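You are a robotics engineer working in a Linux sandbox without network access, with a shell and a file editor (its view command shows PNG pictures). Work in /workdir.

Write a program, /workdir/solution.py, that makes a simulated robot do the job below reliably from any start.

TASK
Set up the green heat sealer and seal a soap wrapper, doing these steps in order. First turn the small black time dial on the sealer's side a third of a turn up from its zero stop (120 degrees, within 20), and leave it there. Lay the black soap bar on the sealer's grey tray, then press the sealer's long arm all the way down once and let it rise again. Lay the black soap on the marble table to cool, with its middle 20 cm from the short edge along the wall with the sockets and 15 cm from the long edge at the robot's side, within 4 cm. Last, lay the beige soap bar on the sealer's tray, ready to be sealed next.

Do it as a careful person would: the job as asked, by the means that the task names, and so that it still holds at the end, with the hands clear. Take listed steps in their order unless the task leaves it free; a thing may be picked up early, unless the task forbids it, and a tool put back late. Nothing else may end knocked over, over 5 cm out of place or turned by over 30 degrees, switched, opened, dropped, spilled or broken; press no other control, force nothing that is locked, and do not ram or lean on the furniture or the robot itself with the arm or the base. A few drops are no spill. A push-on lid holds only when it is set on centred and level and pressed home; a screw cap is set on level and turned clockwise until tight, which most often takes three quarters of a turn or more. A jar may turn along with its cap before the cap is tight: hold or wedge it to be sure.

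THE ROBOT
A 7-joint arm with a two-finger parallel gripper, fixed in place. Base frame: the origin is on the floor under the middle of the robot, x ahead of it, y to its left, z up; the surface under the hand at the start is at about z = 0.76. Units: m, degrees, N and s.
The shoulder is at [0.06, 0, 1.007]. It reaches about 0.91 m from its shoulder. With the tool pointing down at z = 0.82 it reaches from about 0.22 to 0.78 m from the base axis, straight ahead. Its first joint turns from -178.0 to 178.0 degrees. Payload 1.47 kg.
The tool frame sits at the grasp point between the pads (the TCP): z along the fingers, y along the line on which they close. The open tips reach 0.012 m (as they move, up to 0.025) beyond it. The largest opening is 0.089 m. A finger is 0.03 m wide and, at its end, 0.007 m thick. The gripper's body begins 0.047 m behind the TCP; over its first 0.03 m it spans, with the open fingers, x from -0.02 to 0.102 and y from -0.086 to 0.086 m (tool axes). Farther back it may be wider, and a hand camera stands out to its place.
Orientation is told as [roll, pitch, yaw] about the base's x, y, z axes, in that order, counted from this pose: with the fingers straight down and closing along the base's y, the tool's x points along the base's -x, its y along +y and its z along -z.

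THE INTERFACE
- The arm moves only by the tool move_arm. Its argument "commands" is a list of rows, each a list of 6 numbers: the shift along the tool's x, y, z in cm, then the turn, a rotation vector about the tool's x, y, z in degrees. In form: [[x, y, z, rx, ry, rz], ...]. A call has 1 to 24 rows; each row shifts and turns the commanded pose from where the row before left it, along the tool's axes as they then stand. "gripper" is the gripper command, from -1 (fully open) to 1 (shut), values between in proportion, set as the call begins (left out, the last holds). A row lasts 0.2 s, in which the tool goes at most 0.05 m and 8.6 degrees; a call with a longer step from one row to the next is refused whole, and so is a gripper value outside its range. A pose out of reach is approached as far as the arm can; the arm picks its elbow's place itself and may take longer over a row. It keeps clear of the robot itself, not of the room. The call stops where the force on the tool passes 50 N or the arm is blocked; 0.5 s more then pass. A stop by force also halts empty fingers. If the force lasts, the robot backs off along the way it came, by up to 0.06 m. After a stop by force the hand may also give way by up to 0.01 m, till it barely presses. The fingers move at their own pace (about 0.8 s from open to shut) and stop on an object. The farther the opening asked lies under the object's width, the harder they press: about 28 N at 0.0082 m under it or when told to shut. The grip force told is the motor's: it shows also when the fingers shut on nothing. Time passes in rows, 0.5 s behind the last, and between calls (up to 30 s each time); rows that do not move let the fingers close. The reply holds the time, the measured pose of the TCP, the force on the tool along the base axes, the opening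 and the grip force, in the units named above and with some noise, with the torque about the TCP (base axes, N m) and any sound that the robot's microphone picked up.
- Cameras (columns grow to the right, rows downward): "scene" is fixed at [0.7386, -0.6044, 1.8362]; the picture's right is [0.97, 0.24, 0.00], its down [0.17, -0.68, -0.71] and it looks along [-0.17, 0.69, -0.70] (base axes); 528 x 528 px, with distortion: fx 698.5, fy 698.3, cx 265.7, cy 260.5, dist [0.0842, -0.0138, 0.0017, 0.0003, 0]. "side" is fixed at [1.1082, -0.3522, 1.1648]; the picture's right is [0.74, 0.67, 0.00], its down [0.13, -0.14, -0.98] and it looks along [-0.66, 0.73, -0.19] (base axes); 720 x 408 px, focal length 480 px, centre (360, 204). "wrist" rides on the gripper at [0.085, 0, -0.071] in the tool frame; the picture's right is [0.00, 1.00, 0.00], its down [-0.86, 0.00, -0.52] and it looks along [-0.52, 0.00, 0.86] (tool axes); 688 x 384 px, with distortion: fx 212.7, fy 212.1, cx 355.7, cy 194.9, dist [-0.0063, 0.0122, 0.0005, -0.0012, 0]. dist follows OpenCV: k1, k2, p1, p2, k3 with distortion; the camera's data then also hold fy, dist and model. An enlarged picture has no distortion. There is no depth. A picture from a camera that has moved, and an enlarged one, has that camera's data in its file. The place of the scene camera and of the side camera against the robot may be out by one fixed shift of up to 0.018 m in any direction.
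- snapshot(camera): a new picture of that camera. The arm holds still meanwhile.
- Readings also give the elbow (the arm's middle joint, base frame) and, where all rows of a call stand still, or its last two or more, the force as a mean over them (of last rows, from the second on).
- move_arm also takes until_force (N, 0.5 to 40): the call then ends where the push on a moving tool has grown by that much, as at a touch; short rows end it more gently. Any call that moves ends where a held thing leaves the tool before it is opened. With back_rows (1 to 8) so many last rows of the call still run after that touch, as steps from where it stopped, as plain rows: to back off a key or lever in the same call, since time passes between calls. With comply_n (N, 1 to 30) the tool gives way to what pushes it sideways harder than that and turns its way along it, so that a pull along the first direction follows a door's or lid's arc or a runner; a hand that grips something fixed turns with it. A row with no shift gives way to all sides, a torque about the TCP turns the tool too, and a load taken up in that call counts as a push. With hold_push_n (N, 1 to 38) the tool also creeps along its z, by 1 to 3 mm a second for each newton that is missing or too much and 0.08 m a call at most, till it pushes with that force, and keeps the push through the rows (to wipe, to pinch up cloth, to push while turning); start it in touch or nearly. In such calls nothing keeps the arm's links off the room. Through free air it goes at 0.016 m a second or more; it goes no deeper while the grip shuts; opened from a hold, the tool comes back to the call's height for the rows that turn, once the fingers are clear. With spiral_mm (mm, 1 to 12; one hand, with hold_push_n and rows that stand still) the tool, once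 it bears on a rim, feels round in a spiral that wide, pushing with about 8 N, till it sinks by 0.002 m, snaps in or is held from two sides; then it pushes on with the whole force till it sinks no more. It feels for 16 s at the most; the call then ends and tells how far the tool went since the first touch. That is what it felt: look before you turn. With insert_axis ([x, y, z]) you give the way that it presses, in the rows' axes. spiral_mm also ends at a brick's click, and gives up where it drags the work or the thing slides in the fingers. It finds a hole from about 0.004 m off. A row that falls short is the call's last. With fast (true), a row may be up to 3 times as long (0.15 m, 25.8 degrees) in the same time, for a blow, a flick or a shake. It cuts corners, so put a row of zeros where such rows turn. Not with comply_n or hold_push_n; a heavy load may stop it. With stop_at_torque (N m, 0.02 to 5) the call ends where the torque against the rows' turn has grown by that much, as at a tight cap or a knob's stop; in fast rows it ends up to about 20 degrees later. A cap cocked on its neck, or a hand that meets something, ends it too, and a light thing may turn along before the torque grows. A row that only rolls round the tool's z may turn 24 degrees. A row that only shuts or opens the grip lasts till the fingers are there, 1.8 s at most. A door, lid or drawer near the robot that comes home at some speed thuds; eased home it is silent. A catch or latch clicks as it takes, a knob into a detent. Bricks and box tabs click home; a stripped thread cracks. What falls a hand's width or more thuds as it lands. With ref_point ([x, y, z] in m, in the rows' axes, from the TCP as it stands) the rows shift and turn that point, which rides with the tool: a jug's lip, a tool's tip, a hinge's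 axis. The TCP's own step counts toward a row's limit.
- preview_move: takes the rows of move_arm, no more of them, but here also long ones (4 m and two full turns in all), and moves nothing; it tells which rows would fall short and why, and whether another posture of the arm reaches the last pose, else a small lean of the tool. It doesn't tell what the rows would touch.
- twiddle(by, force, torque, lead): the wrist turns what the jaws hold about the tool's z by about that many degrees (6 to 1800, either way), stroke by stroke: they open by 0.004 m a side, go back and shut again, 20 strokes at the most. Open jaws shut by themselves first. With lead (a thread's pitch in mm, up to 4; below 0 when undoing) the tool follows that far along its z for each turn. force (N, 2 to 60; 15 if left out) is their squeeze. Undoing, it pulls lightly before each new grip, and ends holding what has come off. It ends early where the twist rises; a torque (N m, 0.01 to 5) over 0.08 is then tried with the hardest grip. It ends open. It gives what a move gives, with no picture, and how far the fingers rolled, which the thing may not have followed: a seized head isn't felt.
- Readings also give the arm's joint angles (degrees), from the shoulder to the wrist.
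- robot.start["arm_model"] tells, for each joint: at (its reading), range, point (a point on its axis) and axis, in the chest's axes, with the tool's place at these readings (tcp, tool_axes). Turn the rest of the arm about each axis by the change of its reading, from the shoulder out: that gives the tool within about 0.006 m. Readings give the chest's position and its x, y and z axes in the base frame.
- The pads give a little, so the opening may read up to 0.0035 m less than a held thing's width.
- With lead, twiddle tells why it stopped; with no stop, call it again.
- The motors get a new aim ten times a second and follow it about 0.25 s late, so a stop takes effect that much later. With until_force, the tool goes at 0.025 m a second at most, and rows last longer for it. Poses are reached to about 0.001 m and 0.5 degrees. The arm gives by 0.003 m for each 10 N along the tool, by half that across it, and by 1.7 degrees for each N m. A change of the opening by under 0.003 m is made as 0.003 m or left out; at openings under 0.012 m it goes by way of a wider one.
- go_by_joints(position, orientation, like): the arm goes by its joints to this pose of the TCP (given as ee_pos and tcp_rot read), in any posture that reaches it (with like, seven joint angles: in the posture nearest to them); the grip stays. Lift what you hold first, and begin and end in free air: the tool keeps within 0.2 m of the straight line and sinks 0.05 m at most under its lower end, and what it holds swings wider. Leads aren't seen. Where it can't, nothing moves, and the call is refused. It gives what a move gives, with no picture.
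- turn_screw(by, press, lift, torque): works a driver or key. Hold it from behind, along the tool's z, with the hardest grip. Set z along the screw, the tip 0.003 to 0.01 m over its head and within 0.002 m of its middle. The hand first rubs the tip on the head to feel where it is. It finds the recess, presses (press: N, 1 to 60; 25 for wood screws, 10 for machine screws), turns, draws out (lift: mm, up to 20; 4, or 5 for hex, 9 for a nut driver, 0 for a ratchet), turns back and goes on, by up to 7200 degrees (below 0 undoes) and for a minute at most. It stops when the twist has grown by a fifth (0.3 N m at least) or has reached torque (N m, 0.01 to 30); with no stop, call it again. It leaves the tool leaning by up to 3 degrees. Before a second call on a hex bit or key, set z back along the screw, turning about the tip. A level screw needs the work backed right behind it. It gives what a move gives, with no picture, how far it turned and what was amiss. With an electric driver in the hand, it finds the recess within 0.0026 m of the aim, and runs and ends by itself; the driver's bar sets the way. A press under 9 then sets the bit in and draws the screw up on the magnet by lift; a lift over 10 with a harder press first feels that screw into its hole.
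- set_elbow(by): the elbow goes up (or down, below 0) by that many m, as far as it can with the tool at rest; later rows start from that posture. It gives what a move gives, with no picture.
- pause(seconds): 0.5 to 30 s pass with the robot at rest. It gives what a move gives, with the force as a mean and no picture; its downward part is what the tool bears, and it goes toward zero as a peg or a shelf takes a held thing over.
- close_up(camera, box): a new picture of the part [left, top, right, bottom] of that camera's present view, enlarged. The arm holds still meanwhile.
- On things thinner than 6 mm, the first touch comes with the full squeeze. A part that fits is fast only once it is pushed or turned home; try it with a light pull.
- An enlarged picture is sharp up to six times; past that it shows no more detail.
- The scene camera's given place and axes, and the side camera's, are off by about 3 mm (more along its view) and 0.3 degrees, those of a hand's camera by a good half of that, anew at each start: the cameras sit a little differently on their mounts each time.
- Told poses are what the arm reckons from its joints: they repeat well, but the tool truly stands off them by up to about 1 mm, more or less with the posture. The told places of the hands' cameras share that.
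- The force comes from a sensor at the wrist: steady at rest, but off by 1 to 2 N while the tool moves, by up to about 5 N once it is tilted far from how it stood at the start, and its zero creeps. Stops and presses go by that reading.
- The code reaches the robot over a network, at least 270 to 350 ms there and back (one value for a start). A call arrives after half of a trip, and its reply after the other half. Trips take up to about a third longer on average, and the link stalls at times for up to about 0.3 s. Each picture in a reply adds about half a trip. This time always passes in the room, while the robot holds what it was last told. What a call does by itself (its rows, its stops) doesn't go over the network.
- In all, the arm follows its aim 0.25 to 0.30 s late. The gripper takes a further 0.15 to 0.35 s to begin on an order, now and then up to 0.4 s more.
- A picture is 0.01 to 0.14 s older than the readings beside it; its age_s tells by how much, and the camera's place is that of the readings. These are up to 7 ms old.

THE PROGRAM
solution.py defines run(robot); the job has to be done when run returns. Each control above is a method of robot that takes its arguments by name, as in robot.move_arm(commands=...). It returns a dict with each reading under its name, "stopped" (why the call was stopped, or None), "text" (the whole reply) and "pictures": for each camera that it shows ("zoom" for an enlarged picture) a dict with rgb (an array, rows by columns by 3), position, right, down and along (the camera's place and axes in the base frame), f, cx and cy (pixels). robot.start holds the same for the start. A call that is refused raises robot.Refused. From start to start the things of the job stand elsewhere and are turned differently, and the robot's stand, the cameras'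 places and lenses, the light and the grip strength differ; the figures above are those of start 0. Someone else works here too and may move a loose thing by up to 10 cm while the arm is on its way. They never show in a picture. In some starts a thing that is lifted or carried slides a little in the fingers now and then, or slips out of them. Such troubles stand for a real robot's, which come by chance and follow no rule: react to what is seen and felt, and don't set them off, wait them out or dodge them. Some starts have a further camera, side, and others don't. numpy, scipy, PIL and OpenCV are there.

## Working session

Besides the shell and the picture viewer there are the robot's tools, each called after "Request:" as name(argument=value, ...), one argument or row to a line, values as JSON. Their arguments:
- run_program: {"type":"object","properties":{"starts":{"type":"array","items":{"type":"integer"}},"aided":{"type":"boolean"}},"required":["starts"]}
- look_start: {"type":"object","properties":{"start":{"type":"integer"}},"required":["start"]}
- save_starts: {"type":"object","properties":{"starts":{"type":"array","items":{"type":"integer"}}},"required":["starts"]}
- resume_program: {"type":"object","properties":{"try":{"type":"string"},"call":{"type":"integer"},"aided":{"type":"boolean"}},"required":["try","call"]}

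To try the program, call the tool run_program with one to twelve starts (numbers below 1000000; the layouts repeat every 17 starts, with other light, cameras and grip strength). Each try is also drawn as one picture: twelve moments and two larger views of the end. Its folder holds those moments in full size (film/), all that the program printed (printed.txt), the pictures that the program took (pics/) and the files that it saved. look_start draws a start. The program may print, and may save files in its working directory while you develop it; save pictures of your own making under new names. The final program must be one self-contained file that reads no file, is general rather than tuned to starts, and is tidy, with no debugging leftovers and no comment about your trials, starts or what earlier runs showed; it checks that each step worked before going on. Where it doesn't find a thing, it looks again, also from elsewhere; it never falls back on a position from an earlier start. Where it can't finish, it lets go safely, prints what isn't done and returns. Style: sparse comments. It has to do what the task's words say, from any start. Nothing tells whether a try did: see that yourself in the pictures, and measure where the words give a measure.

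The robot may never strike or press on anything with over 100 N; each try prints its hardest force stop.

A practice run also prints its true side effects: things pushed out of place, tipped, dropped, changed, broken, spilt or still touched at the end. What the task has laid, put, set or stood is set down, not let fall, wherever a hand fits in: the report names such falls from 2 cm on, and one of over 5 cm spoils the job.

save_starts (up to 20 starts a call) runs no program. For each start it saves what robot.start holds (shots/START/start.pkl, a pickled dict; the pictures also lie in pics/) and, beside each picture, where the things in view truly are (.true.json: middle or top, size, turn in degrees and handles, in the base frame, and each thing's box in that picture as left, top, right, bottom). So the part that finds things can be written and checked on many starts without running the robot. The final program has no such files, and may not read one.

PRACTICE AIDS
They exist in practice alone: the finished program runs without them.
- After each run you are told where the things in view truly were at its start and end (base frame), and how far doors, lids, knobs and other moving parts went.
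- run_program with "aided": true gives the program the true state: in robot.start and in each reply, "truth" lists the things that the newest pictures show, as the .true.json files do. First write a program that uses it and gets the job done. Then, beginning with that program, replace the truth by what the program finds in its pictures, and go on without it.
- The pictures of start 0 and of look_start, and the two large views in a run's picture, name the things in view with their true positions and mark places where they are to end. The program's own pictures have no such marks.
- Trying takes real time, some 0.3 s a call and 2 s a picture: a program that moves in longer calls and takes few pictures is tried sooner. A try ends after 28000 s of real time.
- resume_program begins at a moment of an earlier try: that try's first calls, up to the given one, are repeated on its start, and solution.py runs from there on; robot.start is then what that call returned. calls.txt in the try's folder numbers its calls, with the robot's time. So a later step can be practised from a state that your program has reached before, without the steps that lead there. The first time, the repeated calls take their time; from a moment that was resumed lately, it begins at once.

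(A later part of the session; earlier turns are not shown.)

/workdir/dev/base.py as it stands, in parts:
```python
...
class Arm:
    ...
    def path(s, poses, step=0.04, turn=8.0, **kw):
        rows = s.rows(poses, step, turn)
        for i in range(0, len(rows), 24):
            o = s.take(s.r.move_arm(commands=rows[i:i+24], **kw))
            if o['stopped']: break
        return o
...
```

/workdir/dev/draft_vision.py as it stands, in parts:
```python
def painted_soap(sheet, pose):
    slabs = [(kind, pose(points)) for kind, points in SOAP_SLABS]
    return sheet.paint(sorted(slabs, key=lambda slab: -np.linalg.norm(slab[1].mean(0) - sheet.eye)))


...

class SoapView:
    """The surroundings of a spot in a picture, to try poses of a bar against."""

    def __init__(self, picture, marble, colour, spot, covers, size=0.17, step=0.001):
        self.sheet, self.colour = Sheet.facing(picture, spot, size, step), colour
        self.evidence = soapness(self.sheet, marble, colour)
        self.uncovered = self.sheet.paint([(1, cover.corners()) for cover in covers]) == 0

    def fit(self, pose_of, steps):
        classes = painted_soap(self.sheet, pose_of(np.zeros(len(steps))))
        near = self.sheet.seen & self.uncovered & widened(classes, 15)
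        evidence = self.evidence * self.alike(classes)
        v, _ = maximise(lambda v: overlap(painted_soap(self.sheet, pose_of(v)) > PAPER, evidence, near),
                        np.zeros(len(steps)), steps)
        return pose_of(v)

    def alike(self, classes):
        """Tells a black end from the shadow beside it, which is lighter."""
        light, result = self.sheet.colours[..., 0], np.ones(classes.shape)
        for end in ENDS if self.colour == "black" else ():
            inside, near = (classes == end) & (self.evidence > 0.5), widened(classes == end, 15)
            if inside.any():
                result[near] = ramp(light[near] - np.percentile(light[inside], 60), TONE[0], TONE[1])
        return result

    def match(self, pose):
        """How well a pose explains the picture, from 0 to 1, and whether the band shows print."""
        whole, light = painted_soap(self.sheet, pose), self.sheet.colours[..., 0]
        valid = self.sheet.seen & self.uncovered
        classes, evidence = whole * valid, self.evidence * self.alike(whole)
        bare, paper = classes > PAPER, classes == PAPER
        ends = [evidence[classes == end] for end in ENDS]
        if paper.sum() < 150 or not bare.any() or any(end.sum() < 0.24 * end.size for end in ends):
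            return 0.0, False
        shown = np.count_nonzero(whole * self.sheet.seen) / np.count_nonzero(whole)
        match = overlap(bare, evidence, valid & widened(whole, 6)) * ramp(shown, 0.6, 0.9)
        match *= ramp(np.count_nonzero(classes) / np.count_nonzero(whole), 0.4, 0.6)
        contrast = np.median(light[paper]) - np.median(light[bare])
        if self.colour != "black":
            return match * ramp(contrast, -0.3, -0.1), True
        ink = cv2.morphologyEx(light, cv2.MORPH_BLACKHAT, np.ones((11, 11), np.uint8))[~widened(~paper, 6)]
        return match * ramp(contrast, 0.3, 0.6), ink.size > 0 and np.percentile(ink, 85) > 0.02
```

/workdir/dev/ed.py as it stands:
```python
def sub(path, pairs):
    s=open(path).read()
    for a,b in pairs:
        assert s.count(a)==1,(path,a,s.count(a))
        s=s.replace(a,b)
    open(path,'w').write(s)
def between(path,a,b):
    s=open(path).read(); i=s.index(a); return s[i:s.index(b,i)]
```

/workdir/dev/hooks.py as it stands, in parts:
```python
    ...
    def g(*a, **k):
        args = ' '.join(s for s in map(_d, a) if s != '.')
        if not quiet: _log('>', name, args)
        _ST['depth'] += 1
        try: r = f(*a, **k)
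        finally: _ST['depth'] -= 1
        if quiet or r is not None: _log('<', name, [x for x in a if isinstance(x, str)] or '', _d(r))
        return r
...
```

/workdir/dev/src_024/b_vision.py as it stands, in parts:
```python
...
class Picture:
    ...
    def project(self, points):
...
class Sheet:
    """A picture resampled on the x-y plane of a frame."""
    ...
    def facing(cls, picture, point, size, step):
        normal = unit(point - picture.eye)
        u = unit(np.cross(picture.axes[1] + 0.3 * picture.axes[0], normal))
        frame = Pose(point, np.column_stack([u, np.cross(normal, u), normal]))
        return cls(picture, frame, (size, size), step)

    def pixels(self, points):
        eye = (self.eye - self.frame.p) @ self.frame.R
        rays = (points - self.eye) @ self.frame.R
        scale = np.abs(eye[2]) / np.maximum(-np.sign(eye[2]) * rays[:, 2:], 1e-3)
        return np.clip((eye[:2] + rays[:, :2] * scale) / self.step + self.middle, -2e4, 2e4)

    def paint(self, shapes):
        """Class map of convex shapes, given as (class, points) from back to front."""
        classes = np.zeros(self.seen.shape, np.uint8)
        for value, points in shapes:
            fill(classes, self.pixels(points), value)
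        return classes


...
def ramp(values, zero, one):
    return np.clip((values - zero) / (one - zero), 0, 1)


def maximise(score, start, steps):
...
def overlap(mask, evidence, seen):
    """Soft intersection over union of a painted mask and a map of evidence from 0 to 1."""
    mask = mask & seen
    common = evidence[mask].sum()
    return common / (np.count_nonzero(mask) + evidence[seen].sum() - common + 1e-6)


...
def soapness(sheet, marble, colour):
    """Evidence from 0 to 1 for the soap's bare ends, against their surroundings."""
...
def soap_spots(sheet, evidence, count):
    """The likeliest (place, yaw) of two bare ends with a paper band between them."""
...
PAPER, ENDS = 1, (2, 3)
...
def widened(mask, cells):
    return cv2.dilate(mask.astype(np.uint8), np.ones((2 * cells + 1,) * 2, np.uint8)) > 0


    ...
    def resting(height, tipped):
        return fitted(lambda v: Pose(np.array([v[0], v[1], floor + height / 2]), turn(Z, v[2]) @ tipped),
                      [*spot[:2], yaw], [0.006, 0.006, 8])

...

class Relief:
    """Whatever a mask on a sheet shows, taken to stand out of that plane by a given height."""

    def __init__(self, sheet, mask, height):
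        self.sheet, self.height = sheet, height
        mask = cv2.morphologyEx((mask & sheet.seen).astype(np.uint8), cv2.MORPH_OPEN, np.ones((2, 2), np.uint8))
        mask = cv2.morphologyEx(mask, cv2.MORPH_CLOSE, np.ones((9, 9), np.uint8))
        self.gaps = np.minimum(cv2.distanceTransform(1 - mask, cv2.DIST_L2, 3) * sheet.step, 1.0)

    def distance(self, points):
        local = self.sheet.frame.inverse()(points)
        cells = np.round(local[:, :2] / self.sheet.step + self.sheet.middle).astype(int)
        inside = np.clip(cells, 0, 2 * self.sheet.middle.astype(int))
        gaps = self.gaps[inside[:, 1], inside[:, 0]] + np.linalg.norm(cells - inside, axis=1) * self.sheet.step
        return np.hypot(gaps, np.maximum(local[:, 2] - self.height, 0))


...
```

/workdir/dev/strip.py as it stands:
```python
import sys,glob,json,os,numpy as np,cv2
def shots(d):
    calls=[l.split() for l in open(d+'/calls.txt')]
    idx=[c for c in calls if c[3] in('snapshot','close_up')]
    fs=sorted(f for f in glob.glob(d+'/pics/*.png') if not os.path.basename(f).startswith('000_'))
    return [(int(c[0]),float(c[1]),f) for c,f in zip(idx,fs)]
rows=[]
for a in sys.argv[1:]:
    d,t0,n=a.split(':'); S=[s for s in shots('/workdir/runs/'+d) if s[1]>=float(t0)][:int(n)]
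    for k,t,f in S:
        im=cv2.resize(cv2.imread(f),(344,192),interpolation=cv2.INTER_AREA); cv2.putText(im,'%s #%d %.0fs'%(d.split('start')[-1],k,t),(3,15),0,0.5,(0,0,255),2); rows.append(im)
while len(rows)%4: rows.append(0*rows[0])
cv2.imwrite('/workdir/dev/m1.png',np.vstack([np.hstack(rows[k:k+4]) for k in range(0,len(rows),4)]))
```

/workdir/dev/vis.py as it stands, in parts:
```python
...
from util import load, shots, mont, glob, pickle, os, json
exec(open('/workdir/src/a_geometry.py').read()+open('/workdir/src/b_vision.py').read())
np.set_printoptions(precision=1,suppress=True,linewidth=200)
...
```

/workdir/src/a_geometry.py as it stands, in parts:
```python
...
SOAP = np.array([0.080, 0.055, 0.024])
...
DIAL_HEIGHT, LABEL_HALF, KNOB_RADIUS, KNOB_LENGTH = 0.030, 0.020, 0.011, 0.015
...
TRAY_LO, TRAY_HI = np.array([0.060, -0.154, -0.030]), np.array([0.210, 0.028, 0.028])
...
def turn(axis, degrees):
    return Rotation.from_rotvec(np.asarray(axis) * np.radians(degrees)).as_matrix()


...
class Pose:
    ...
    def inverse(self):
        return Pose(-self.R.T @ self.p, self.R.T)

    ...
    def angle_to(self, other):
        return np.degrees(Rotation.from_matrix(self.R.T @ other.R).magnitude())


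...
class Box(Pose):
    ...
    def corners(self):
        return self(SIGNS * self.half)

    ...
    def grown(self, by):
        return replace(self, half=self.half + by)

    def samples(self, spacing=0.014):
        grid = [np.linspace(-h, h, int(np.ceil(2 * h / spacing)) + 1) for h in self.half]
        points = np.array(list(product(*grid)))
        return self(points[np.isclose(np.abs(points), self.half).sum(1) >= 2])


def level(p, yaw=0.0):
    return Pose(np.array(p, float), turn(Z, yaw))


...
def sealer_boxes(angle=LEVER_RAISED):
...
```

Request:
run_program(
  starts=[1,4,7,8,10,12],
  aided=true,
)

```text
start 1: the program ran to its end; ended at 384 s after 212 calls; force stops 0; side effects: none; picture: runs/026_start1/film.png
truly, at the start (base frame, m): sealer time dial middle [0.62, 0.293, 0.79], turned to 0.0 degrees (shut 0.0, open 240.0); soap bar middle [0.554, 0.074, 0.772], turned -6.0 degrees; sealer tray top [0.755, 0.271, 0.818], turned 0.0 degrees; sealer arm middle [0.743, 0.34, 0.912], turned to 22.0 degrees (shut 22.0, open 0.0); marble table top [0.8, -0.515, 0.76], turned -90.0 degrees; soap bar middle [0.495, 0.24, 0.772], turned -35.0 degrees; heat sealer plug middle [0.515, 0.458, 0.93], turned 0.0 degrees
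truly, at the end (base frame, m): 
truly, parts that move: sealer time dial turns from 0 (shut) to 240 (open) degrees: 0 at the start, 0 to 0.6 on the way, 0.6 at the end; sealer arm turns from 22 (shut) to 0 (open) degrees: 22 at the start, 22 to 22 on the way, 22 at the end; printer power key slides from 0 (shut) to 2 (open) mm: -0 at the start, -0 to -0 on the way, -0 at the end; printer lid turns from 0 (shut) to 100 (open) degrees: -0 at the start, -0 to -0 on the way, -0 at the end; parcel scale tare button slides from 0 (shut) to 2 (open) mm: -0 at the start, -0 to -0 on the way, -0 at the end
FAILED 1 the beige soap can't be found

start 4: the program ran to its end; ended at 570 s after 295 calls; force stops 0; side effects: none; picture: runs/026_start4/film.png
truly, at the start (base frame, m): sealer time dial middle [0.62, 0.292, 0.79], turned to 0.0 degrees (shut 0.0, open 240.0); soap bar middle [0.411, 0.121, 0.772], turned 109.0 degrees; sealer tray top [0.755, 0.271, 0.818], turned 0.0 degrees; sealer arm middle [0.743, 0.34, 0.912], turned to 22.0 degrees (shut 22.0, open 0.0); marble table top [0.8, -0.515, 0.76], turned -90.0 degrees; soap bar middle [0.327, 0.107, 0.772], turned -87.0 degrees
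truly, at the end (base frame, m): 
truly, parts that move: sealer time dial turns from 0 (shut) to 240 (open) degrees: 0 at the start, 0 to 0.3 on the way, 0.3 at the end; sealer arm turns from 22 (shut) to 0 (open) degrees: 22 at the start, 22 to 22 on the way, 22 at the end; parcel scale tare button slides from 0 (shut) to 2 (open) mm: -0 at the start, -0 to -0 on the way, -0 at the end; printer power key slides from 0 (shut) to 2 (open) mm: -0 at the start, -0 to -0 on the way, -0 at the end; printer lid turns from 0 (shut) to 100 (open) degrees: -0 at the start, -0 to -0 on the way, -0 at the end
FAILED 2 the beige soap can't be found

start 7: the program ran to its end; ended at 464 s after 231 calls; force stops 0; side effects: none; picture: runs/026_start7/film.png
truly, at the start (base frame, m): sealer time dial middle [0.67, 0.242, 0.79], turned to 0.0 degrees (shut 0.0, open 240.0); soap bar middle [0.416, 0.084, 0.772], turned 137.0 degrees; sealer tray top [0.805, 0.221, 0.818], turned 0.0 degrees; sealer arm middle [0.793, 0.29, 0.912], turned to 22.0 degrees (shut 22.0, open 0.0); marble table top [0.85, -0.565, 0.76], turned -90.0 degrees; soap bar middle [0.54, 0.178, 0.772], turned -129.0 degrees
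truly, at the end (base frame, m): 
truly, parts that move: sealer time dial turns from 0 (shut) to 240 (open) degrees: 0 at the start, 0 to 0 on the way, 0 at the end; sealer arm turns from 22 (shut) to 0 (open) degrees: 22 at the start, 22 to 22 on the way, 22 at the end; printer lid turns from 0 (shut) to 100 (open) degrees: -0 at the start, -0 to -0 on the way, -0 at the end; parcel scale tare button slides from 0 (shut) to 2 (open) mm: -0 at the start, -0 to -0 on the way, -0 at the end
FAILED 1 the black soap can't be found

start 8: the program ran to its end; ended at 437 s after 232 calls; force stops 0; side effects: none; picture: runs/026_start8/film.png
truly, at the start (base frame, m): sealer time dial middle [0.67, 0.242, 0.79], turned to 0.0 degrees (shut 0.0, open 240.0); soap bar middle [0.396, 0.109, 0.772], turned 159.0 degrees; sealer tray top [0.805, 0.221, 0.818], turned 0.0 degrees; sealer arm middle [0.793, 0.29, 0.912], turned to 22.0 degrees (shut 22.0, open 0.0); marble table top [0.85, -0.565, 0.76], turned -90.0 degrees; soap bar middle [0.459, -0.089, 0.772], turned -83.0 degrees
truly, at the end (base frame, m): 
truly, parts that move: sealer time dial turns from 0 (shut) to 240 (open) degrees: 0 at the start, 0 to 0 on the way, 0 at the end; sealer arm turns from 22 (shut) to 0 (open) degrees: 22 at the start, 22 to 22 on the way, 22 at the end; parcel scale tare button slides from 0 (shut) to 2 (open) mm: -0 at the start, -0 to -0 on the way, -0 at the end; printer power key slides from 0 (shut) to 2 (open) mm: -0 at the start, -0 to -0 on the way, -0 at the end; printer lid turns from 0 (shut) to 100 (open) degrees: -0 at the start, -0 to -0 on the way, -0 at the end
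FAILED 2 the beige soap can't be found

start 10: the program ran to its end; ended at 487 s after 259 calls; force stops 0; side effects: none; picture: runs/026_start10/film.png
truly, at the start (base frame, m): sealer time dial middle [0.62, 0.192, 0.79], turned to 0.0 degrees (shut 0.0, open 240.0); soap bar middle [0.414, -0.138, 0.772], turned -117.0 degrees; sealer tray top [0.755, 0.171, 0.818], turned 0.0 degrees; sealer arm middle [0.743, 0.24, 0.912], turned to 22.0 degrees (shut 22.0, open 0.0); marble table top [0.8, -0.615, 0.76], turned -90.0 degrees; soap bar middle [0.316, 0.008, 0.772], turned 122.0 degrees; heat sealer plug middle [0.515, 0.358, 0.93], turned 0.0 degrees
truly, at the end (base frame, m): sealer time dial middle [0.62, 0.192, 0.79], turned to -0.0 degrees (shut 0.0, open 240.0); soap bar middle [0.414, -0.138, 0.772], turned -117.0 degrees; sealer tray top [0.755, 0.171, 0.818], turned 0.0 degrees; sealer arm middle [0.743, 0.24, 0.912], turned to 22.0 degrees (shut 22.0, open 0.0); soap bar middle [0.366, 0.147, 0.772], turned -45.0 degrees; heat sealer cord middle [0.523, 0.322, 0.804]; heat sealer plug middle [0.515, 0.358, 0.93], turned 0.0 degrees; heat sealer middle [0.725, 0.162, 0.81], turned 0.0 degrees; zip pouch middle [0.715, -0.025, 0.776], turned -86.0 degrees; zip pouch middle [0.6, -0.18, 0.776], turned -8.0 degrees
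truly, parts that move: sealer time dial turns from 0 (shut) to 240 (open) degrees: 0 at the start, 0 to 0 on the way, -0 at the end; sealer arm turns from 22 (shut) to 0 (open) degrees: 22 at the start, 22 to 22 on the way, 22 at the end; parcel scale tare button slides from 0 (shut) to 2 (open) mm: -0 at the start, -0 to -0 on the way, -0 at the end; printer power key slides from 0 (shut) to 2 (open) mm: -0 at the start, -0 to -0 on the way, -0 at the end; printer lid turns from 0 (shut) to 100 (open) degrees: -0 at the start, -0 to -0 on the way, -0 at the end

start 12: the program ran to its end; ended at 522 s after 282 calls; force stops 0; side effects: none; picture: runs/026_start12/film.png
truly, at the start (base frame, m): sealer time dial middle [0.62, 0.242, 0.79], turned to 0.0 degrees (shut 0.0, open 240.0); soap bar middle [0.276, 0.052, 0.772], turned -170.0 degrees; sealer tray top [0.755, 0.221, 0.818], turned 0.0 degrees; sealer arm middle [0.743, 0.29, 0.912], turned to 22.0 degrees (shut 22.0, open 0.0); marble table top [0.8, -0.565, 0.76], turned -90.0 degrees; soap bar middle [0.472, 0.043, 0.772], turned 2.0 degrees; heat sealer plug middle [0.515, 0.408, 0.93], turned 0.0 degrees; heat sealer cord middle [0.523, 0.372, 0.804]
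truly, at the end (base frame, m): 
truly, parts that move: sealer time dial turns from 0 (shut) to 240 (open) degrees: 0 at the start, 0 to 0 on the way, 0 at the end; sealer arm turns from 22 (shut) to 0 (open) degrees: 22 at the start, 22 to 22 on the way, 22 at the end; parcel scale tare button slides from 0 (shut) to 2 (open) mm: -0 at the start, -0 to -0 on the way, -0 at the end; printer power key slides from 0 (shut) to 2 (open) mm: -0 at the start, -0 to -0 on the way, -0 at the end; printer lid turns from 0 (shut) to 100 (open) degrees: -0 at the start, -0 to -0 on the way, -0 at the end
FAILED 2 the beige soap can't be found
```

```bash
cd /workdir && python dev/dbrief.py 026
```

```text
026_start1 4 drops 
   D-be #57(0.610,0.247,0.772 y-157 t0) away-be NUDGE T[-0.035-0.0606] loc #70(0.578,0.191,0.772 y-158 t0) pick ok pick ok  
   D-be #104(0.659,0.252,0.806 y-111 t60) away-be NUDGE B[-0.0779-0.045] loc #115(0.640,0.249,0.787 y-109 t90) away-be NUDGE T[-0.0495-0.0495] loc #124(0.591,0.199,0.787 y-109 t90) away-be NUDGE B[-0.0580.0155] loc #133(0.562,0.209,0.772 y-109 t180) pick ok pick ok  
   D-be #167(0.650,0.234,0.772 y-133 t180) away-be NUDGE T[-0.0606-0.035] loc #178(0.593,0.201,0.772 y-133 t180) pick ok loc FAILED the beige soap can't be found
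026_start4 6 drops 
   D-be #21(0.661,0.207,0.808 y-127 t61) away-be NUDGE B[-0.0869-0.0233] loc #34(0.599,0.166,0.772 y7 t180) pick ok pick ok  
   D-be #106(0.642,0.208,0.800 y-179 t90) away-be NUDGE B[-0.060.] loc #117(0.587,0.207,0.772 y-179 t0) pick ok pick ok  
   D-be #151(0.646,0.227,0.772 y-112 t0) away-be NUDGE T[-0.0606-0.035] loc #162(0.590,0.194,0.772 y-112 t0) pick ok pick ok  
   D-be #196(0.650,0.244,0.787 y-93 t90) away-be NUDGE T[-0.0495-0.0495] loc #207(0.601,0.195,0.787 y-93 t90) away-be NUDGE B[-0.060.] loc #216(0.569,0.196,0.772 y-93 t180) pick ok pick ok  
   D-be #250(0.666,0.226,0.772 y-101 t180) away-be NUDGE T[-0.0676-0.0181] loc #261(0.603,0.209,0.772 y-102 t180) pick ok loc FAILED the beige soap can't be found
026_start7 4 drops 
   D-bl #21(0.691,0.197,0.787 y85 t90) away-bl NUDGE T[-0.035-0.0606] loc #32(0.658,0.139,0.787 y85 t90) away-bl NUDGE B[-0.052-0.03] loc #41(0.618,0.143,0.772 y85 t180) pick ok pick ok  
   D-bl #77(0.675,0.206,0.787 y51 t90) away-bl NUDGE T[-0.0181-0.0676] loc #88(0.657,0.139,0.787 y51 t90) away-bl NUDGE B[-0.060.] loc #97(0.632,0.160,0.772 y51 t0) pick ok pick pick ok  
   D-bl #141(0.698,0.143,0.800 y174 t90) away-bl NUDGE B[-0.058-0.0155] loc #154(0.652,0.147,0.772 y174 t180) pick ok pick ok  
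   D-bl #188(0.680,0.176,0.772 y-124 t180) away-bl NUDGE T[-0.0495-0.0495] loc #201(0.632,0.129,0.772 y-124 t180) pick ok loc FAILED the black soap can't be found
026_start8 4 drops 
   D-be #57(0.666,0.192,0.800 y126 t90) away-bl pick ok away-be NUDGE B[-0.08690.0233] loc #86(0.628,0.164,0.772 y-144 t180) pick ok pick ok pick ok pick ok  
   D-be #153(0.689,0.202,0.807 y84 t90) away-be NUDGE B[-0.052-0.03] loc #164(0.613,0.198,0.772 y147 t0) pick ok pick ok  
   D-be #200(0.716,0.144,0.787 y93 t90) away-be NUDGE T[-0.040.] loc #213(0.706,0.145,0.772 y92 t180) away-be NUDGE T[-0.040.] loc FAILED the beige soap can't be found
026_start10 6 drops 
   D-be #21(0.659,0.073,0.787 y88 t90) away-be NUDGE T[-0.06760.0181] loc #32(0.638,0.083,0.772 y86 t180) pick ok pick ok  
   D-be #103(0.689,0.139,0.830 y-164 t180) pick pick ok pick ok  
   D-be #149(0.614,0.136,0.772 y-93 t0) away-be NUDGE T[-0.035-0.0606] loc #160(0.580,0.077,0.772 y-94 t0) pick ok pick ok  
   D-be #230(0.646,0.145,0.772 y-66 t0) away-be NUDGE T[-0.0495-0.0495] loc #241(0.598,0.100,0.772 y-61 t0) pick ok
026_start12 6 drops 
   D-be #57(0.655,0.196,0.787 y95 t90) away-be NUDGE T[-0.0495-0.0495] loc #68(0.611,0.149,0.787 y93 t90) away-be NUDGE B[-0.060.] loc #79(0.580,0.147,0.772 y93 t180) pick ok pick ok  
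   D-be #149(0.635,0.136,0.787 y127 t90) away-be NUDGE B[-0.0636-0.0636] loc #160(0.602,0.112,0.772 y127 t180) pick ok pick ok  
   D-be #230(0.646,0.200,0.787 y-99 t90) away-be NUDGE T[-0.035-0.0606] loc #243(0.614,0.143,0.787 y-99 t90) away-be NUDGE B[-0.0580.0155] loc #252(0.584,0.148,0.772 y-99 t180) pick ok loc FAILED the beige soap can't be found
drops, failures [30, 5]
```

```bash
cd /workdir && tail -42 runs/026_start1/dev.log | cut -c1-200; for i in 1 4 7 8 10 12; do ls runs/026_start$i/pics/*.png | wc -l; done; python dev/strip.py 026_start1:352:8 026_start8:405:4
```

```text
      < carry ['beige'] True
      #189 snapshot [('sealer time', 0.6), ('soap bar', [0.554, 0.074, 0.772], -6.0, 0), ('sealer arm', 22.0), ('soap bar', [0.366, 0.253, 0.807], -75.0, 180)]
      > lower <[0.3664 0.2503 0.7881] h105.0 t10.0 l-0.0>
        #190 pause 0  t 342.5 [0.3666, 0.2511, 0.8224] F [0.1, 0.25, -2.1] w 0.0548 21.6 q [9, -1, 28, 146, 18, 33, -84]  
        #191 move_ 24 {'until_force': 4} t 347.9 [0.3665, 0.25, 0.7882] F [0.0, -0.4, -0.4] w 0.0548 22.2 q [9, 5, 27, 147, 17, 25, -84]  stopped in row 23: the force on the tool changed by as much as
        #192 pause 0  t 349.2 [0.3665, 0.2501, 0.7882] F [0.28, -0.32, -0.87] w 0.0548 22.0 q [9, 5, 27, 147, 17, 25, -84]  
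      < lower  0.0001
    < lay ['beige'] True
    > rise 0.0690
      #193 move_ 1 {'gripper': -0.55} t 350.6 [0.3665, 0.2501, 0.7882] F [0.22, 0.0, -1.15] w 0.0693 0.1 q [9, 5, 27, 147, 17, 25, -84]  
      #194 move_ 3  t 352.1 [0.366, 0.2496, 0.823] F [-0.1, 0.2, -0.8] w 0.0693 0.0 q [9, -2, 28, 147, 19, 32, -85]  
      #195 move_ 2  t 353.3 [0.3658, 0.2491, 0.8881] F [-0.2, 0.2, -1.2] w 0.0693 0.1 q [9, -11, 26, 143, 20, 46, -84]  
    #196 snapshot []
    > locate beige
      > close_views [0.3665 0.2501 0.7882]
      < close_views  .
      > travel <[0.2765 0.1401 0.98  ] h0.0 t25.0 l0.0>
        #197 move_ 16 {'gripper': -1.0} t 357.8 [0.2774, 0.1403, 0.9806] F [0.5, -0.9, -1.2] w 0.0888 0.1 q [2, -80, 36, 166, 31, 67, 11]  
      #198 snapshot []
      > travel <[0.2065 0.2301 0.93  ] h0.0 t42.0 l0.0>
        #199 move_ 5 {'gripper': -1.0} t 360.6 [0.2052, 0.2308, 0.9293] F [0.8, -2.4, -0.6] w 0.0888 0.0 q [38, -70, 57, 171, 16, 50, 64]  
      #200 snapshot []
      > travel <[0.4678 0.0733 1.18  ] h0.6 t15.0 l0.0>
        > unwind 
          #201 move_ 15  t 364.9 [0.4693, 0.0728, 1.18] F [0.1, -0.4, 0.9] w 0.0888 0.1 q [-22, -32, 38, 118, -18, 69, 66]  
          #202 go_by 0  t 367.0 [0.4679, 0.0733, 1.1799] F [0.3, -0.8, -0.4] w 0.0888 0.1 q [9, -22, 2, 108, -2, 79, 11]  
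        #203 move_ 1 {'gripper': -1.0} t 368.0 [0.4677, 0.0731, 1.1802] F [0.4, -0.5, -0.4] w 0.0888 0.1 q [9, -22, 2, 108, -2, 79, 11]  
      #204 snapshot []
      > travel <[0.5963 0.1736 1.15  ] h-1.1 t32.0 l0.0>
        #205 move_ 6 {'gripper': -1.0} t 370.6 [0.596, 0.1741, 1.1496] F [0.6, -1.4, -0.6] w 0.0888 0.1 q [10, -5, 11, 104, -13, 52, 28]  
      #206 snapshot []
      > travel <[0.6161 0.1632 1.06  ] h-91.1 t-15.0 l0.0>
        #207 move_ 15 {'gripper': -1.0} t 375.0 [0.6164, 0.1627, 1.0606] F [-0.2, 0.2, -1.2] w 0.0888 0.1 q [5, 17, 7, 82, 13, 78, 101]  
      #208 snapshot []
      > travel <[0.4361 0.233  1.04  ] h0.6 t10.0 l0.0>
        #209 move_ 14 {'gripper': -1.0} t 379.1 [0.4358, 0.232, 1.0388] F [0.1, -0.1, -0.7] w 0.0888 0.1 q [16, -14, 16, 122, -1, 64, 32]  
      #210 snapshot []
      > travel <[ 0.5003 -0.1663  1.1   ] h-19.4 t15.0 l0.0>
        #211 move_ 15 {'gripper': -1.0} t 383.7 [0.5005, -0.1656, 1.101] F [0.1, -0.4, -0.3] w 0.0888 0.1 q [-3, -14, -15, 114, -4, 65, 2]  
      #212 snapshot []
> let_go 
FAILED the beige soap can't be found
57
78
60
63
71
76
```

View /workdir/dev/m1.png

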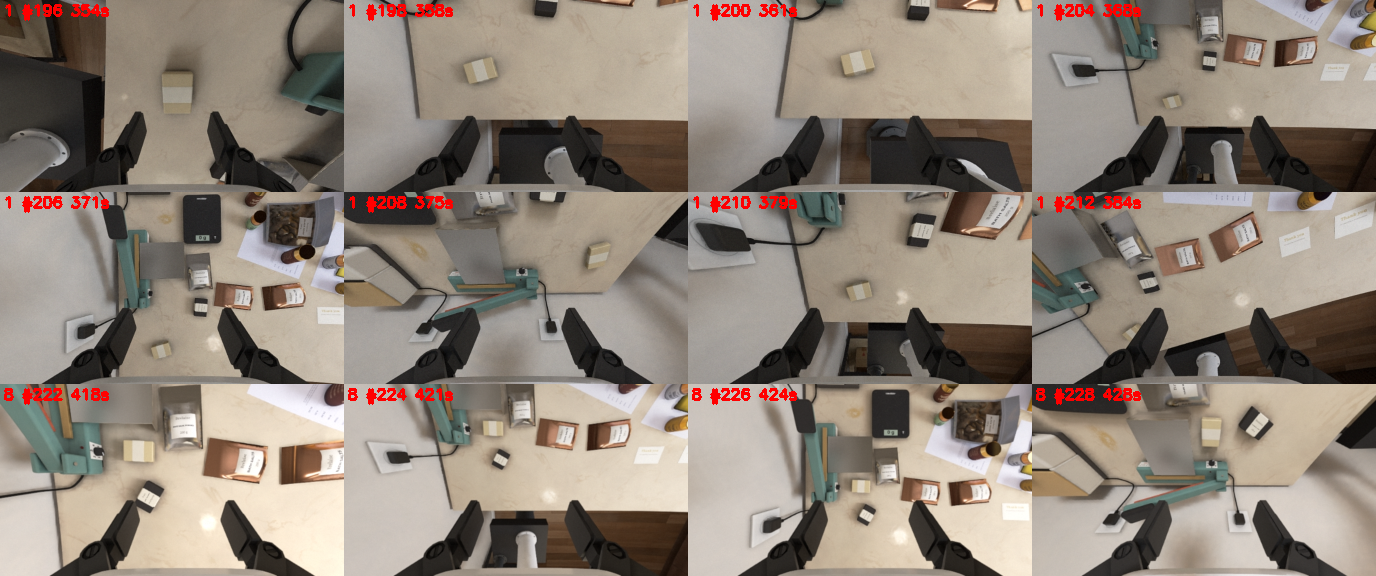

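View /workdir/dev/m1.png

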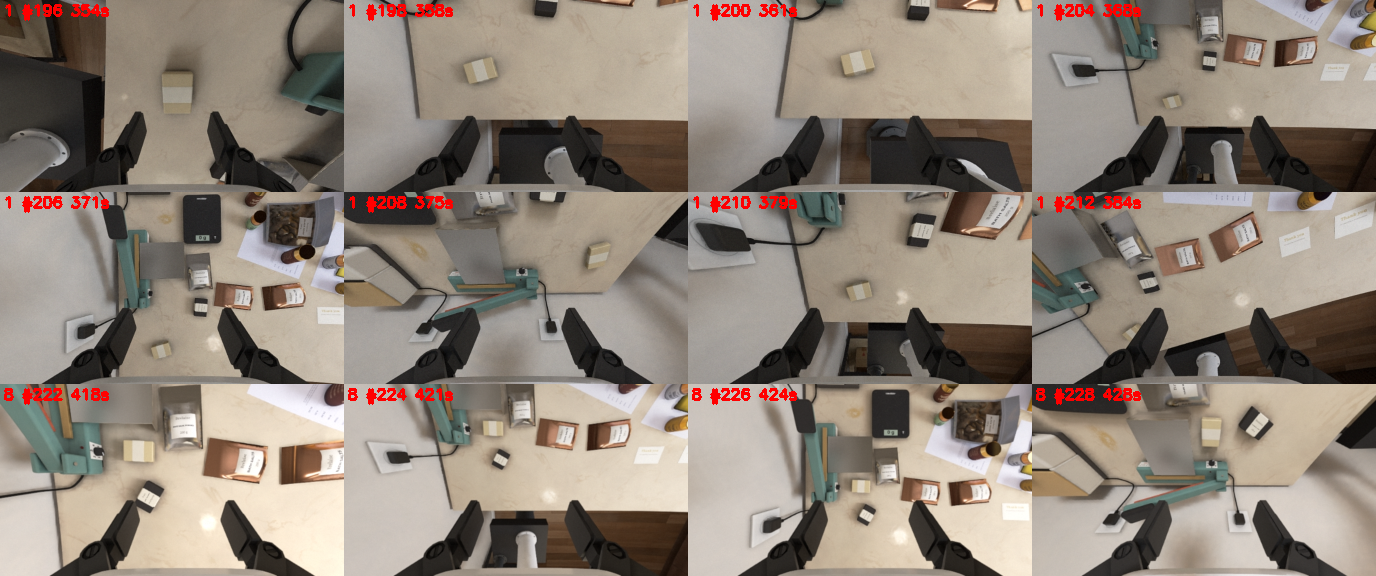

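```bash
cd /workdir && sed -i 's/\.grown(0.002)\] \* (floor == table)/.grown(0.002)] * int(floor == table)/' src/b_vision.py && timeout 570 python dev/bench2.py
```

```text
('beige', 'edge') n 19 wrong 0 | near&visible 14 found 10 match [0.38 0.74]
('beige', 'end') n 9 wrong 0 | near&visible 4 found 0 match [0. 0.]
('beige', 'flat') n 16 wrong 0 | near&visible 16 found 16 match [0.76 0.82]
('beige', 'flip') n 43 wrong 0 | near&visible 39 found 36 match [0.68 0.77]
('beige', 'lean') n 6 wrong 2 | near&visible 5 found 0 match [0.   0.59]
('beige', 'tray') n 11 wrong 1 | near&visible 9 found 9 match [0.74 0.82]
('black', 'edge') n 24 wrong 7 | near&visible 7 found 5 match [0.67 0.73]
('black', 'end') n 15 wrong 3 | near&visible 7 found 3 match [0.01 0.79]
('black', 'flat') n 25 wrong 0 | near&visible 14 found 14 match [0.81 0.83]
('black', 'flip') n 13 wrong 1 | near&visible 5 found 5 match [0.73 0.77]
('black', 'tray') n 11 wrong 0 | near&visible 8 found 8 match [0.81 0.85]
time [0.895 1.108]
30
```

View /workdir/dev/m1.png

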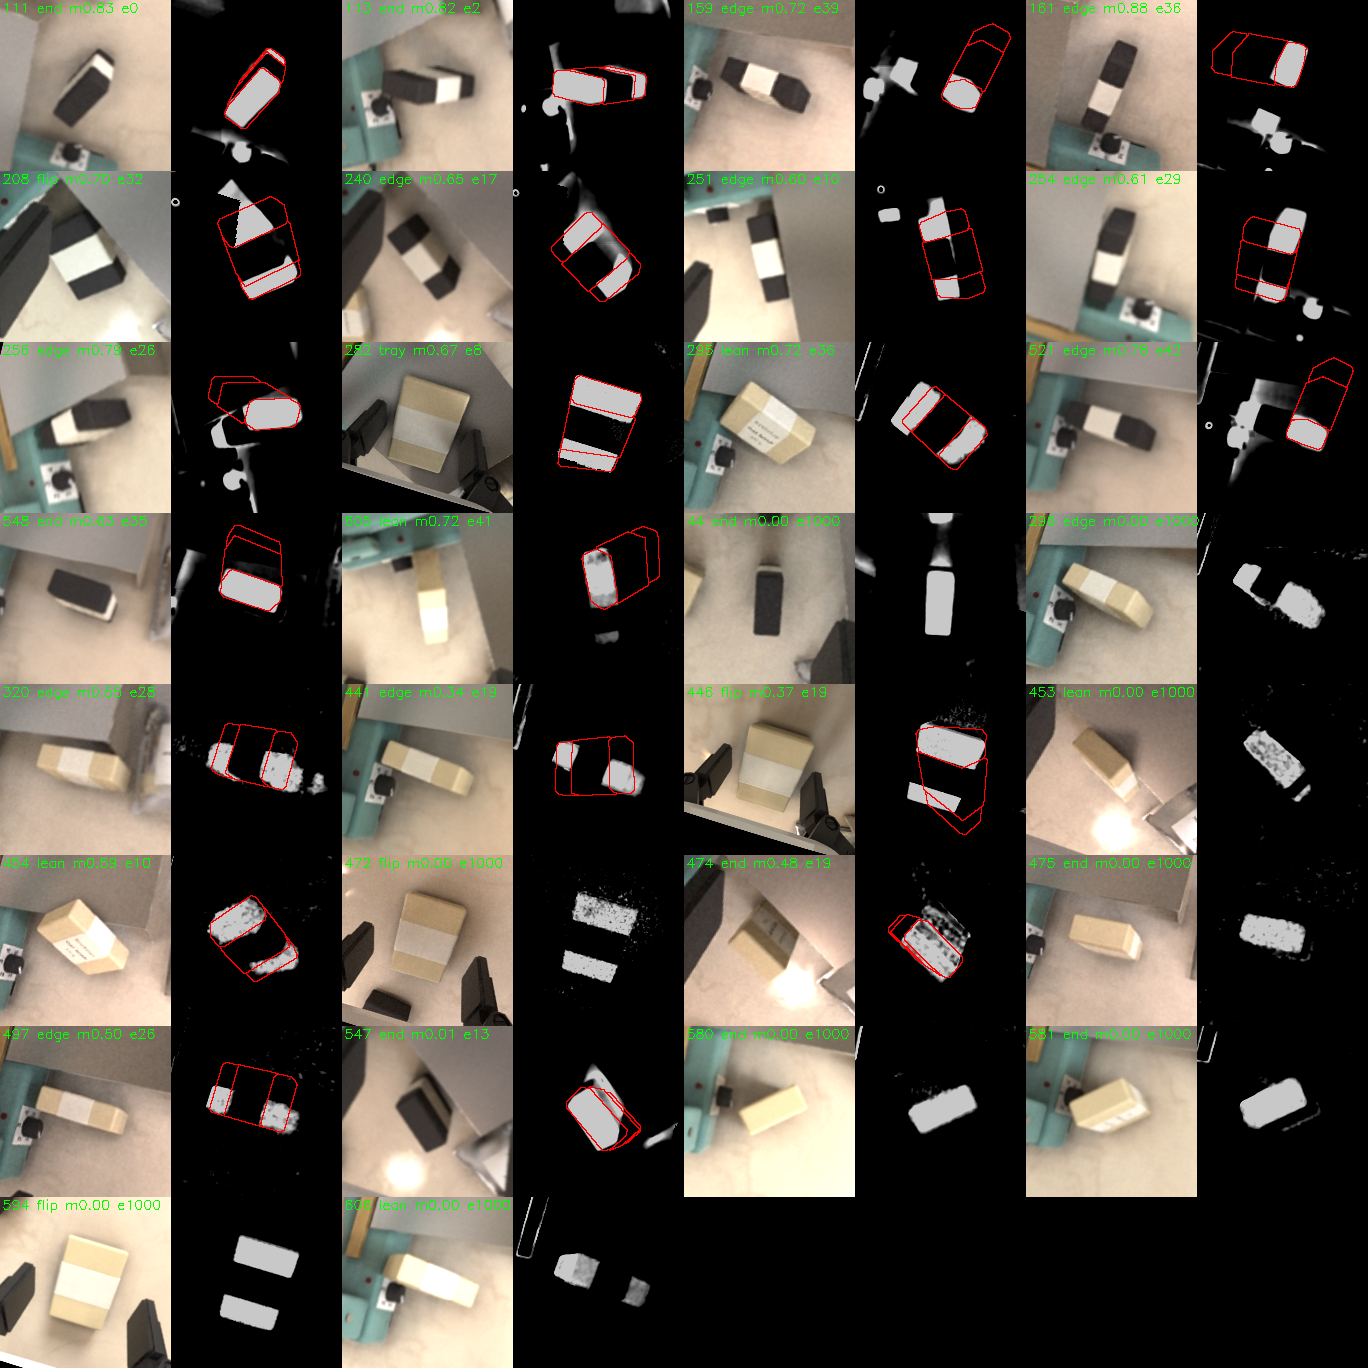

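```bash
cd /workdir && python - <<'EOF'
import sys; sys.path.insert(0,'/workdir/dev')
from ed import *
p='/workdir/src/b_vision.py'
sub(p,[(between(p,"class SoapView:","class Relief:"),'''class SoapView:
    """The surroundings of a spot in one or more pictures, to try poses of a bar against."""

    def __init__(self, pictures, marble, colour, spot, covers=()):
        self.colour, self.sheets = colour, [Sheet.facing(picture, spot, 0.17, 0.001) for picture in pictures]
        self.evidence = np.vstack([soapness(sheet, marble, colour) for sheet in self.sheets])
        self.light = np.vstack([sheet.colours[..., 0] for sheet in self.sheets])
        self.seen = np.vstack([sheet.seen for sheet in self.sheets])
        covered = np.vstack([sheet.paint([(1, cover.corners()) for cover in covers]) for sheet in self.sheets])
        self.valid = self.seen & (covered == 0)

    def painted(self, pose):
        return np.vstack([painted_soap(sheet, pose) for sheet in self.sheets])

    def without_shadows(self, classes):
        """The evidence less what is clearly lighter than the black end next to it."""
        evidence = self.evidence.copy()
        for end in ENDS if self.colour == "black" else ():
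            inside, near = (classes == end) & (self.evidence > 0.5) & self.valid, widened(classes == end, 15)
            if inside.any():
                lighter = self.light[near] - np.percentile(self.light[inside], TONE[2])
                evidence[near] = self.evidence[near] * ramp(lighter, TONE[0], TONE[1])
        return evidence

    def fit(self, guess, floor, tipping=False):
        def pose(v):
            spin = Rotation.from_euler("zyx"[:len(v) - 2], v[2:], degrees=True).as_matrix().reshape(3, 3)
            return resting(guess.p[:2] + v[:2], spin @ guess.R, floor)

        classes, steps = self.painted(guess), [0.006, 0.006, 8] + [10, 10] * tipping
        evidence, near = self.without_shadows(classes), self.valid & widened(classes, NEAR)
        v, _ = maximise(lambda v: overlap(self.painted(pose(v)) > PAPER, evidence, near), np.zeros(len(steps)), steps)
        return pose(v)

    def explained(self, pose):
        classes = self.painted(pose)
        return (self.without_shadows(classes) - NEUTRAL)[(classes > PAPER) & self.valid].sum()

    def match(self, pose):
        """How well a pose fits, from 0 to 1."""
        whole = self.painted(pose)
        classes, evidence = whole * self.valid, self.without_shadows(whole)
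        bare, paper = classes > PAPER, classes == PAPER
        ends = [evidence[classes == end] for end in ENDS]
        if not (paper.any() and bare.any()) or any(end.sum() < ENDMIN * end.size for end in ends):
            return 0.0
        shown = np.count_nonzero(whole * self.seen) / np.count_nonzero(whole)
        contrast = np.median(self.light[paper]) - np.median(self.light[bare])
        banded = ramp(contrast, 0.3, 0.6) if self.colour == "black" else ramp(contrast, -0.3, -0.1)
        return overlap(bare, evidence, self.valid & widened(whole, 6)) * ramp(shown, 0.6, 0.9) * banded

    def printed(self, pose):
        """Bare marble between two dark things looks like the band, but has no print on it."""
        inner = ~widened((self.painted(pose) != PAPER) | ~self.valid, 6)
        ink = cv2.morphologyEx(self.light, cv2.MORPH_BLACKHAT, np.ones((11, 11), np.uint8))[inner]
        return ramp(np.percentile(ink, 85), 0.012, 0.028) if ink.size else 0.0


TONE, NEAR, NEUTRAL, ENDMIN = (0.45, 0.2, 70), 20, 0.35, 0.24


def floors(sealer):
    return sealer.p[2] - DIAL_HEIGHT, sealer.p[2] + TRAY_HI[2]


def over_tray(sealer, p):
    local = sealer.inverse()(p)[:2]
    return np.all((local > TRAY_LO[:2]) & (local < TRAY_HI[:2]))


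def covers(sealer, soap):
    """The knob, which is as black as the soap, and the tray if the bar is lower than that."""
    low = soap.corners()[:, 2].max() < floors(sealer)[1] + 0.003
    return [sealer @ sealer_boxes()[name].grown(0.002) for name in (("knob", "tray") if low else ("knob",))]


def find_soap(picture, marble, colour, sealer, known=None):
    """The best match for a bar lying face up on the table or the tray, or lying as it is known to."""
    table, tray = floors(sealer)
    found = (None, 0.0)
    for middle, floor, size in (([0.52, 0.05], table, (0.8, 1.0)), (sealer((TRAY_LO + TRAY_HI) / 2), tray, (0.26, 0.26))):
        sheet = Sheet(picture, level([*middle[:2], floor + SOAP[2]]), size, 0.002)
        for spot, yaw in soap_spots(sheet, soapness(sheet, marble, colour), 2):
            if over_tray(sealer, spot) == (floor == tray):
                guess = resting(spot, turn(Z, yaw), floor)
                view = SoapView([picture], marble, colour, guess.p)
                soap = view.fit(guess, floor)
                trust = 0.7 + 0.3 * view.printed(soap) if colour == "black" else 1.0
                found = max(found, (soap, view.match(soap) * trust), key=lambda r: r[1])
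    if known and found[1] < 0.72:
        view = SoapView([picture], marble, colour, known.p, covers(sealer, known))
        soap = view.fit(known, known.corners()[:, 2].min())
        if np.linalg.norm(soap.p - known.p) < 0.012:
            found = max(found, (soap, view.match(soap)), key=lambda r: r[1])
    return found


STANCES = [(np.eye(3), False), (turn(X, 90), False), (turn(Y, 90), False),
           (turn(X, 45), True), (turn(Y, 55), True), (turn(Y, 20), True)]


def likely_poses(pictures, marble, colour, sealer, place):
    """For each stance, where its outline slid over the pictures covers the most evidence."""
    sheets = [Sheet.facing(picture, place, 0.34, 0.002) for picture in pictures]
    gains = [np.float32(sheet.seen * (soapness(sheet, marble, colour) - NEUTRAL)) for sheet in sheets]
    grid = place + np.array(list(product(np.arange(-0.12, 0.121, 0.004), np.arange(-0.12, 0.121, 0.004), [0])))
    grid[:, 2] = np.where(over_tray(sealer, grid), *floors(sealer)[::-1])

    def best_place(R):
        spots, total = grid + resting(place, R, 0).p[2] * Z, 0
        for sheet, gain in zip(sheets, gains):
            classes = painted_soap(sheet, Pose(place, R))[50:-50, 50:-50]
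            scores = (cv2.filter2D(gain, -1, np.float32(classes > PAPER), borderType=cv2.BORDER_CONSTANT)
                      - cv2.filter2D(np.maximum(gain, 0), -1, np.float32(classes == PAPER)))
            total = total + cv2.remap(scores, np.float32(sheet.pixels(spots))[None], None, cv2.INTER_LINEAR)[0]
        return total.max(), Box(spots[np.argmax(total)], R, SOAP / 2)

    return [(max((best_place(turn(Z, yaw) @ stance) for yaw in range(0, 360 if leaning else 180, 15)),
                 key=lambda r: r[0])[1], leaning) for stance, leaning in STANCES]


def search_soap(pictures, marble, colour, sealer, place):
    """The best match near a place for a bar that may have fallen any way up, as (box, match)."""
    fits = []
    for guess, leaning in likely_poses(pictures, marble, colour, sealer, place):
        view = SoapView(pictures, marble, colour, guess.p, covers(sealer, guess))
        soap = view.fit(guess, guess.corners()[:, 2].min(), leaning)
        match = view.match(soap)
        fits.append((view.explained(soap) * match ** POWER * (LEAN if leaning else 1), soap, match))
    DEBUG[:] = fits
    return max(fits, key=lambda r: r[0])[1:]


POWER, LEAN, DEBUG = 1.0, 0.8, []


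''')])
sub(p,[('''    local = sealer.inverse()(p)[:2]
    return np.all((local > TRAY_LO[:2]) & (local < TRAY_HI[:2]))''','''    local = sealer.inverse()(p)[..., :2]
    return np.all((local > TRAY_LO[:2]) & (local < TRAY_HI[:2]), axis=-1)''')])
s=open('/workdir/dev/bench2.py').read()
a=s.index('def one(n):'); b=s.index('def good(r)')
s=s[:a]+'''def vis(it):
    P,_=pic(it['f'],it['pose']); b=tbox(it); px=P.project(b.samples(0.01)); ok=np.all((px>=0)&(px<P.size-1),1); q=np.clip(px,0,P.size-1).astype(int)
    return (ok&(P.open_view[q[:,1],q[:,0]]>0)).mean()
def tilt(it): R=it['pose'][1]; return round(np.degrees(np.arccos(-R[2,2])))
def groups():
    G=[]
    for n,it in enumerate(items[:-1]):
        nx=items[n+1]
        if nx['run']!=it['run'] or np.linalg.norm(nx['centre']-it['centre'])>0.002 or kind(it)=='air': continue
        if tilt(it) in(24,25,26) and tilt(nx) in(41,42,43): G.append((n,n+1))
        elif '025_' in it['run'] and tilt(it)==32 and tilt(nx)==15 and kind(it)!='flat': G.append((n,n+1))
    return G
def one(g):
    it=items[g[0]]; marble,sealer=setup(it); Ps=[pic(items[n]['f'],items[n]['pose'])[0] for n in g]; b=tbox(it); rng=np.random.default_rng(g[0])
    place=b.p+rng.normal(0,0.03,3); place[2]=0.79
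    t0=time.time(); s,m=S.search_soap(Ps,marble,it['colour'],sealer,place); dt=time.time()-t0
    e=np.linalg.norm(s.p-b.p); top=s.corners()[:,2].max()-it['z'][1]
    ang=min(s.angle_to(S.Pose(b.p,b.R@np.diag(g))) for g in S.SIGNS if g.prod()>0)
    return dict(n=g[0],g=g,kind=kind(it),colour=it['colour'],m=float(m),e=e,top=top,ang=ang,dt=dt,s=(s.p,s.R),all=[(round(a),round(float(m),2),round(1000*np.linalg.norm(s.p-b.p))) for a,s,m in getattr(S,'DEBUG',[])])
'''+s[b:]
s=s.replace("    for r in R[:32]:\n        it=items[r['n']];","    for r,n in [(r,n) for r in R[:12] for n in r['g']]:\n        it=items[n];").replace("(r['ang']<15 or r['kind']=='lean')","(r['ang']<15 or r['kind'] in('lean','end'))")
a=s.index("    sel=[n for n,it")
s=s[:a]+'''    with Pool(2) as p: R=p.map(one,groups(),2)
    pickle.dump(R,open('/workdir/dev/res2.pkl','wb'))
    for key in sorted({(r['colour'],r['kind']) for r in R}):
        A=[r for r in R if (r['colour'],r['kind'])==key]
        print(key,'n',len(A),'right',sum(good(r) for r in A),'match',np.round(np.percentile([r['m'] for r in A],[0,25,50]),2),'err',np.round(1000*np.percentile([r['e'] for r in A],[50,100])))
    print('time',np.percentile([r['dt'] for r in R],[50,100]))
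    bad=[r for r in R if not good(r)]+sorted([r for r in R if good(r) and r['m']<0.6],key=lambda r:r['m'])
    for r in bad[:14]: print(r['n'],r['colour'],r['kind'],r['all'])
    if bad: montage(bad)
'''
open('/workdir/dev/bench2.py','w').write(s)
EOF
timeout 570 python dev/bench2.py
```

```text
('black', 'edge') n 3 right 3 match [0.75 0.75 0.75] err [3. 4.]
('black', 'end') n 1 right 1 match [0.83 0.83 0.83] err [1. 1.]
('black', 'flip') n 2 right 2 match [0.75 0.76 0.76] err [3. 3.]
time [1.268 1.288]
```

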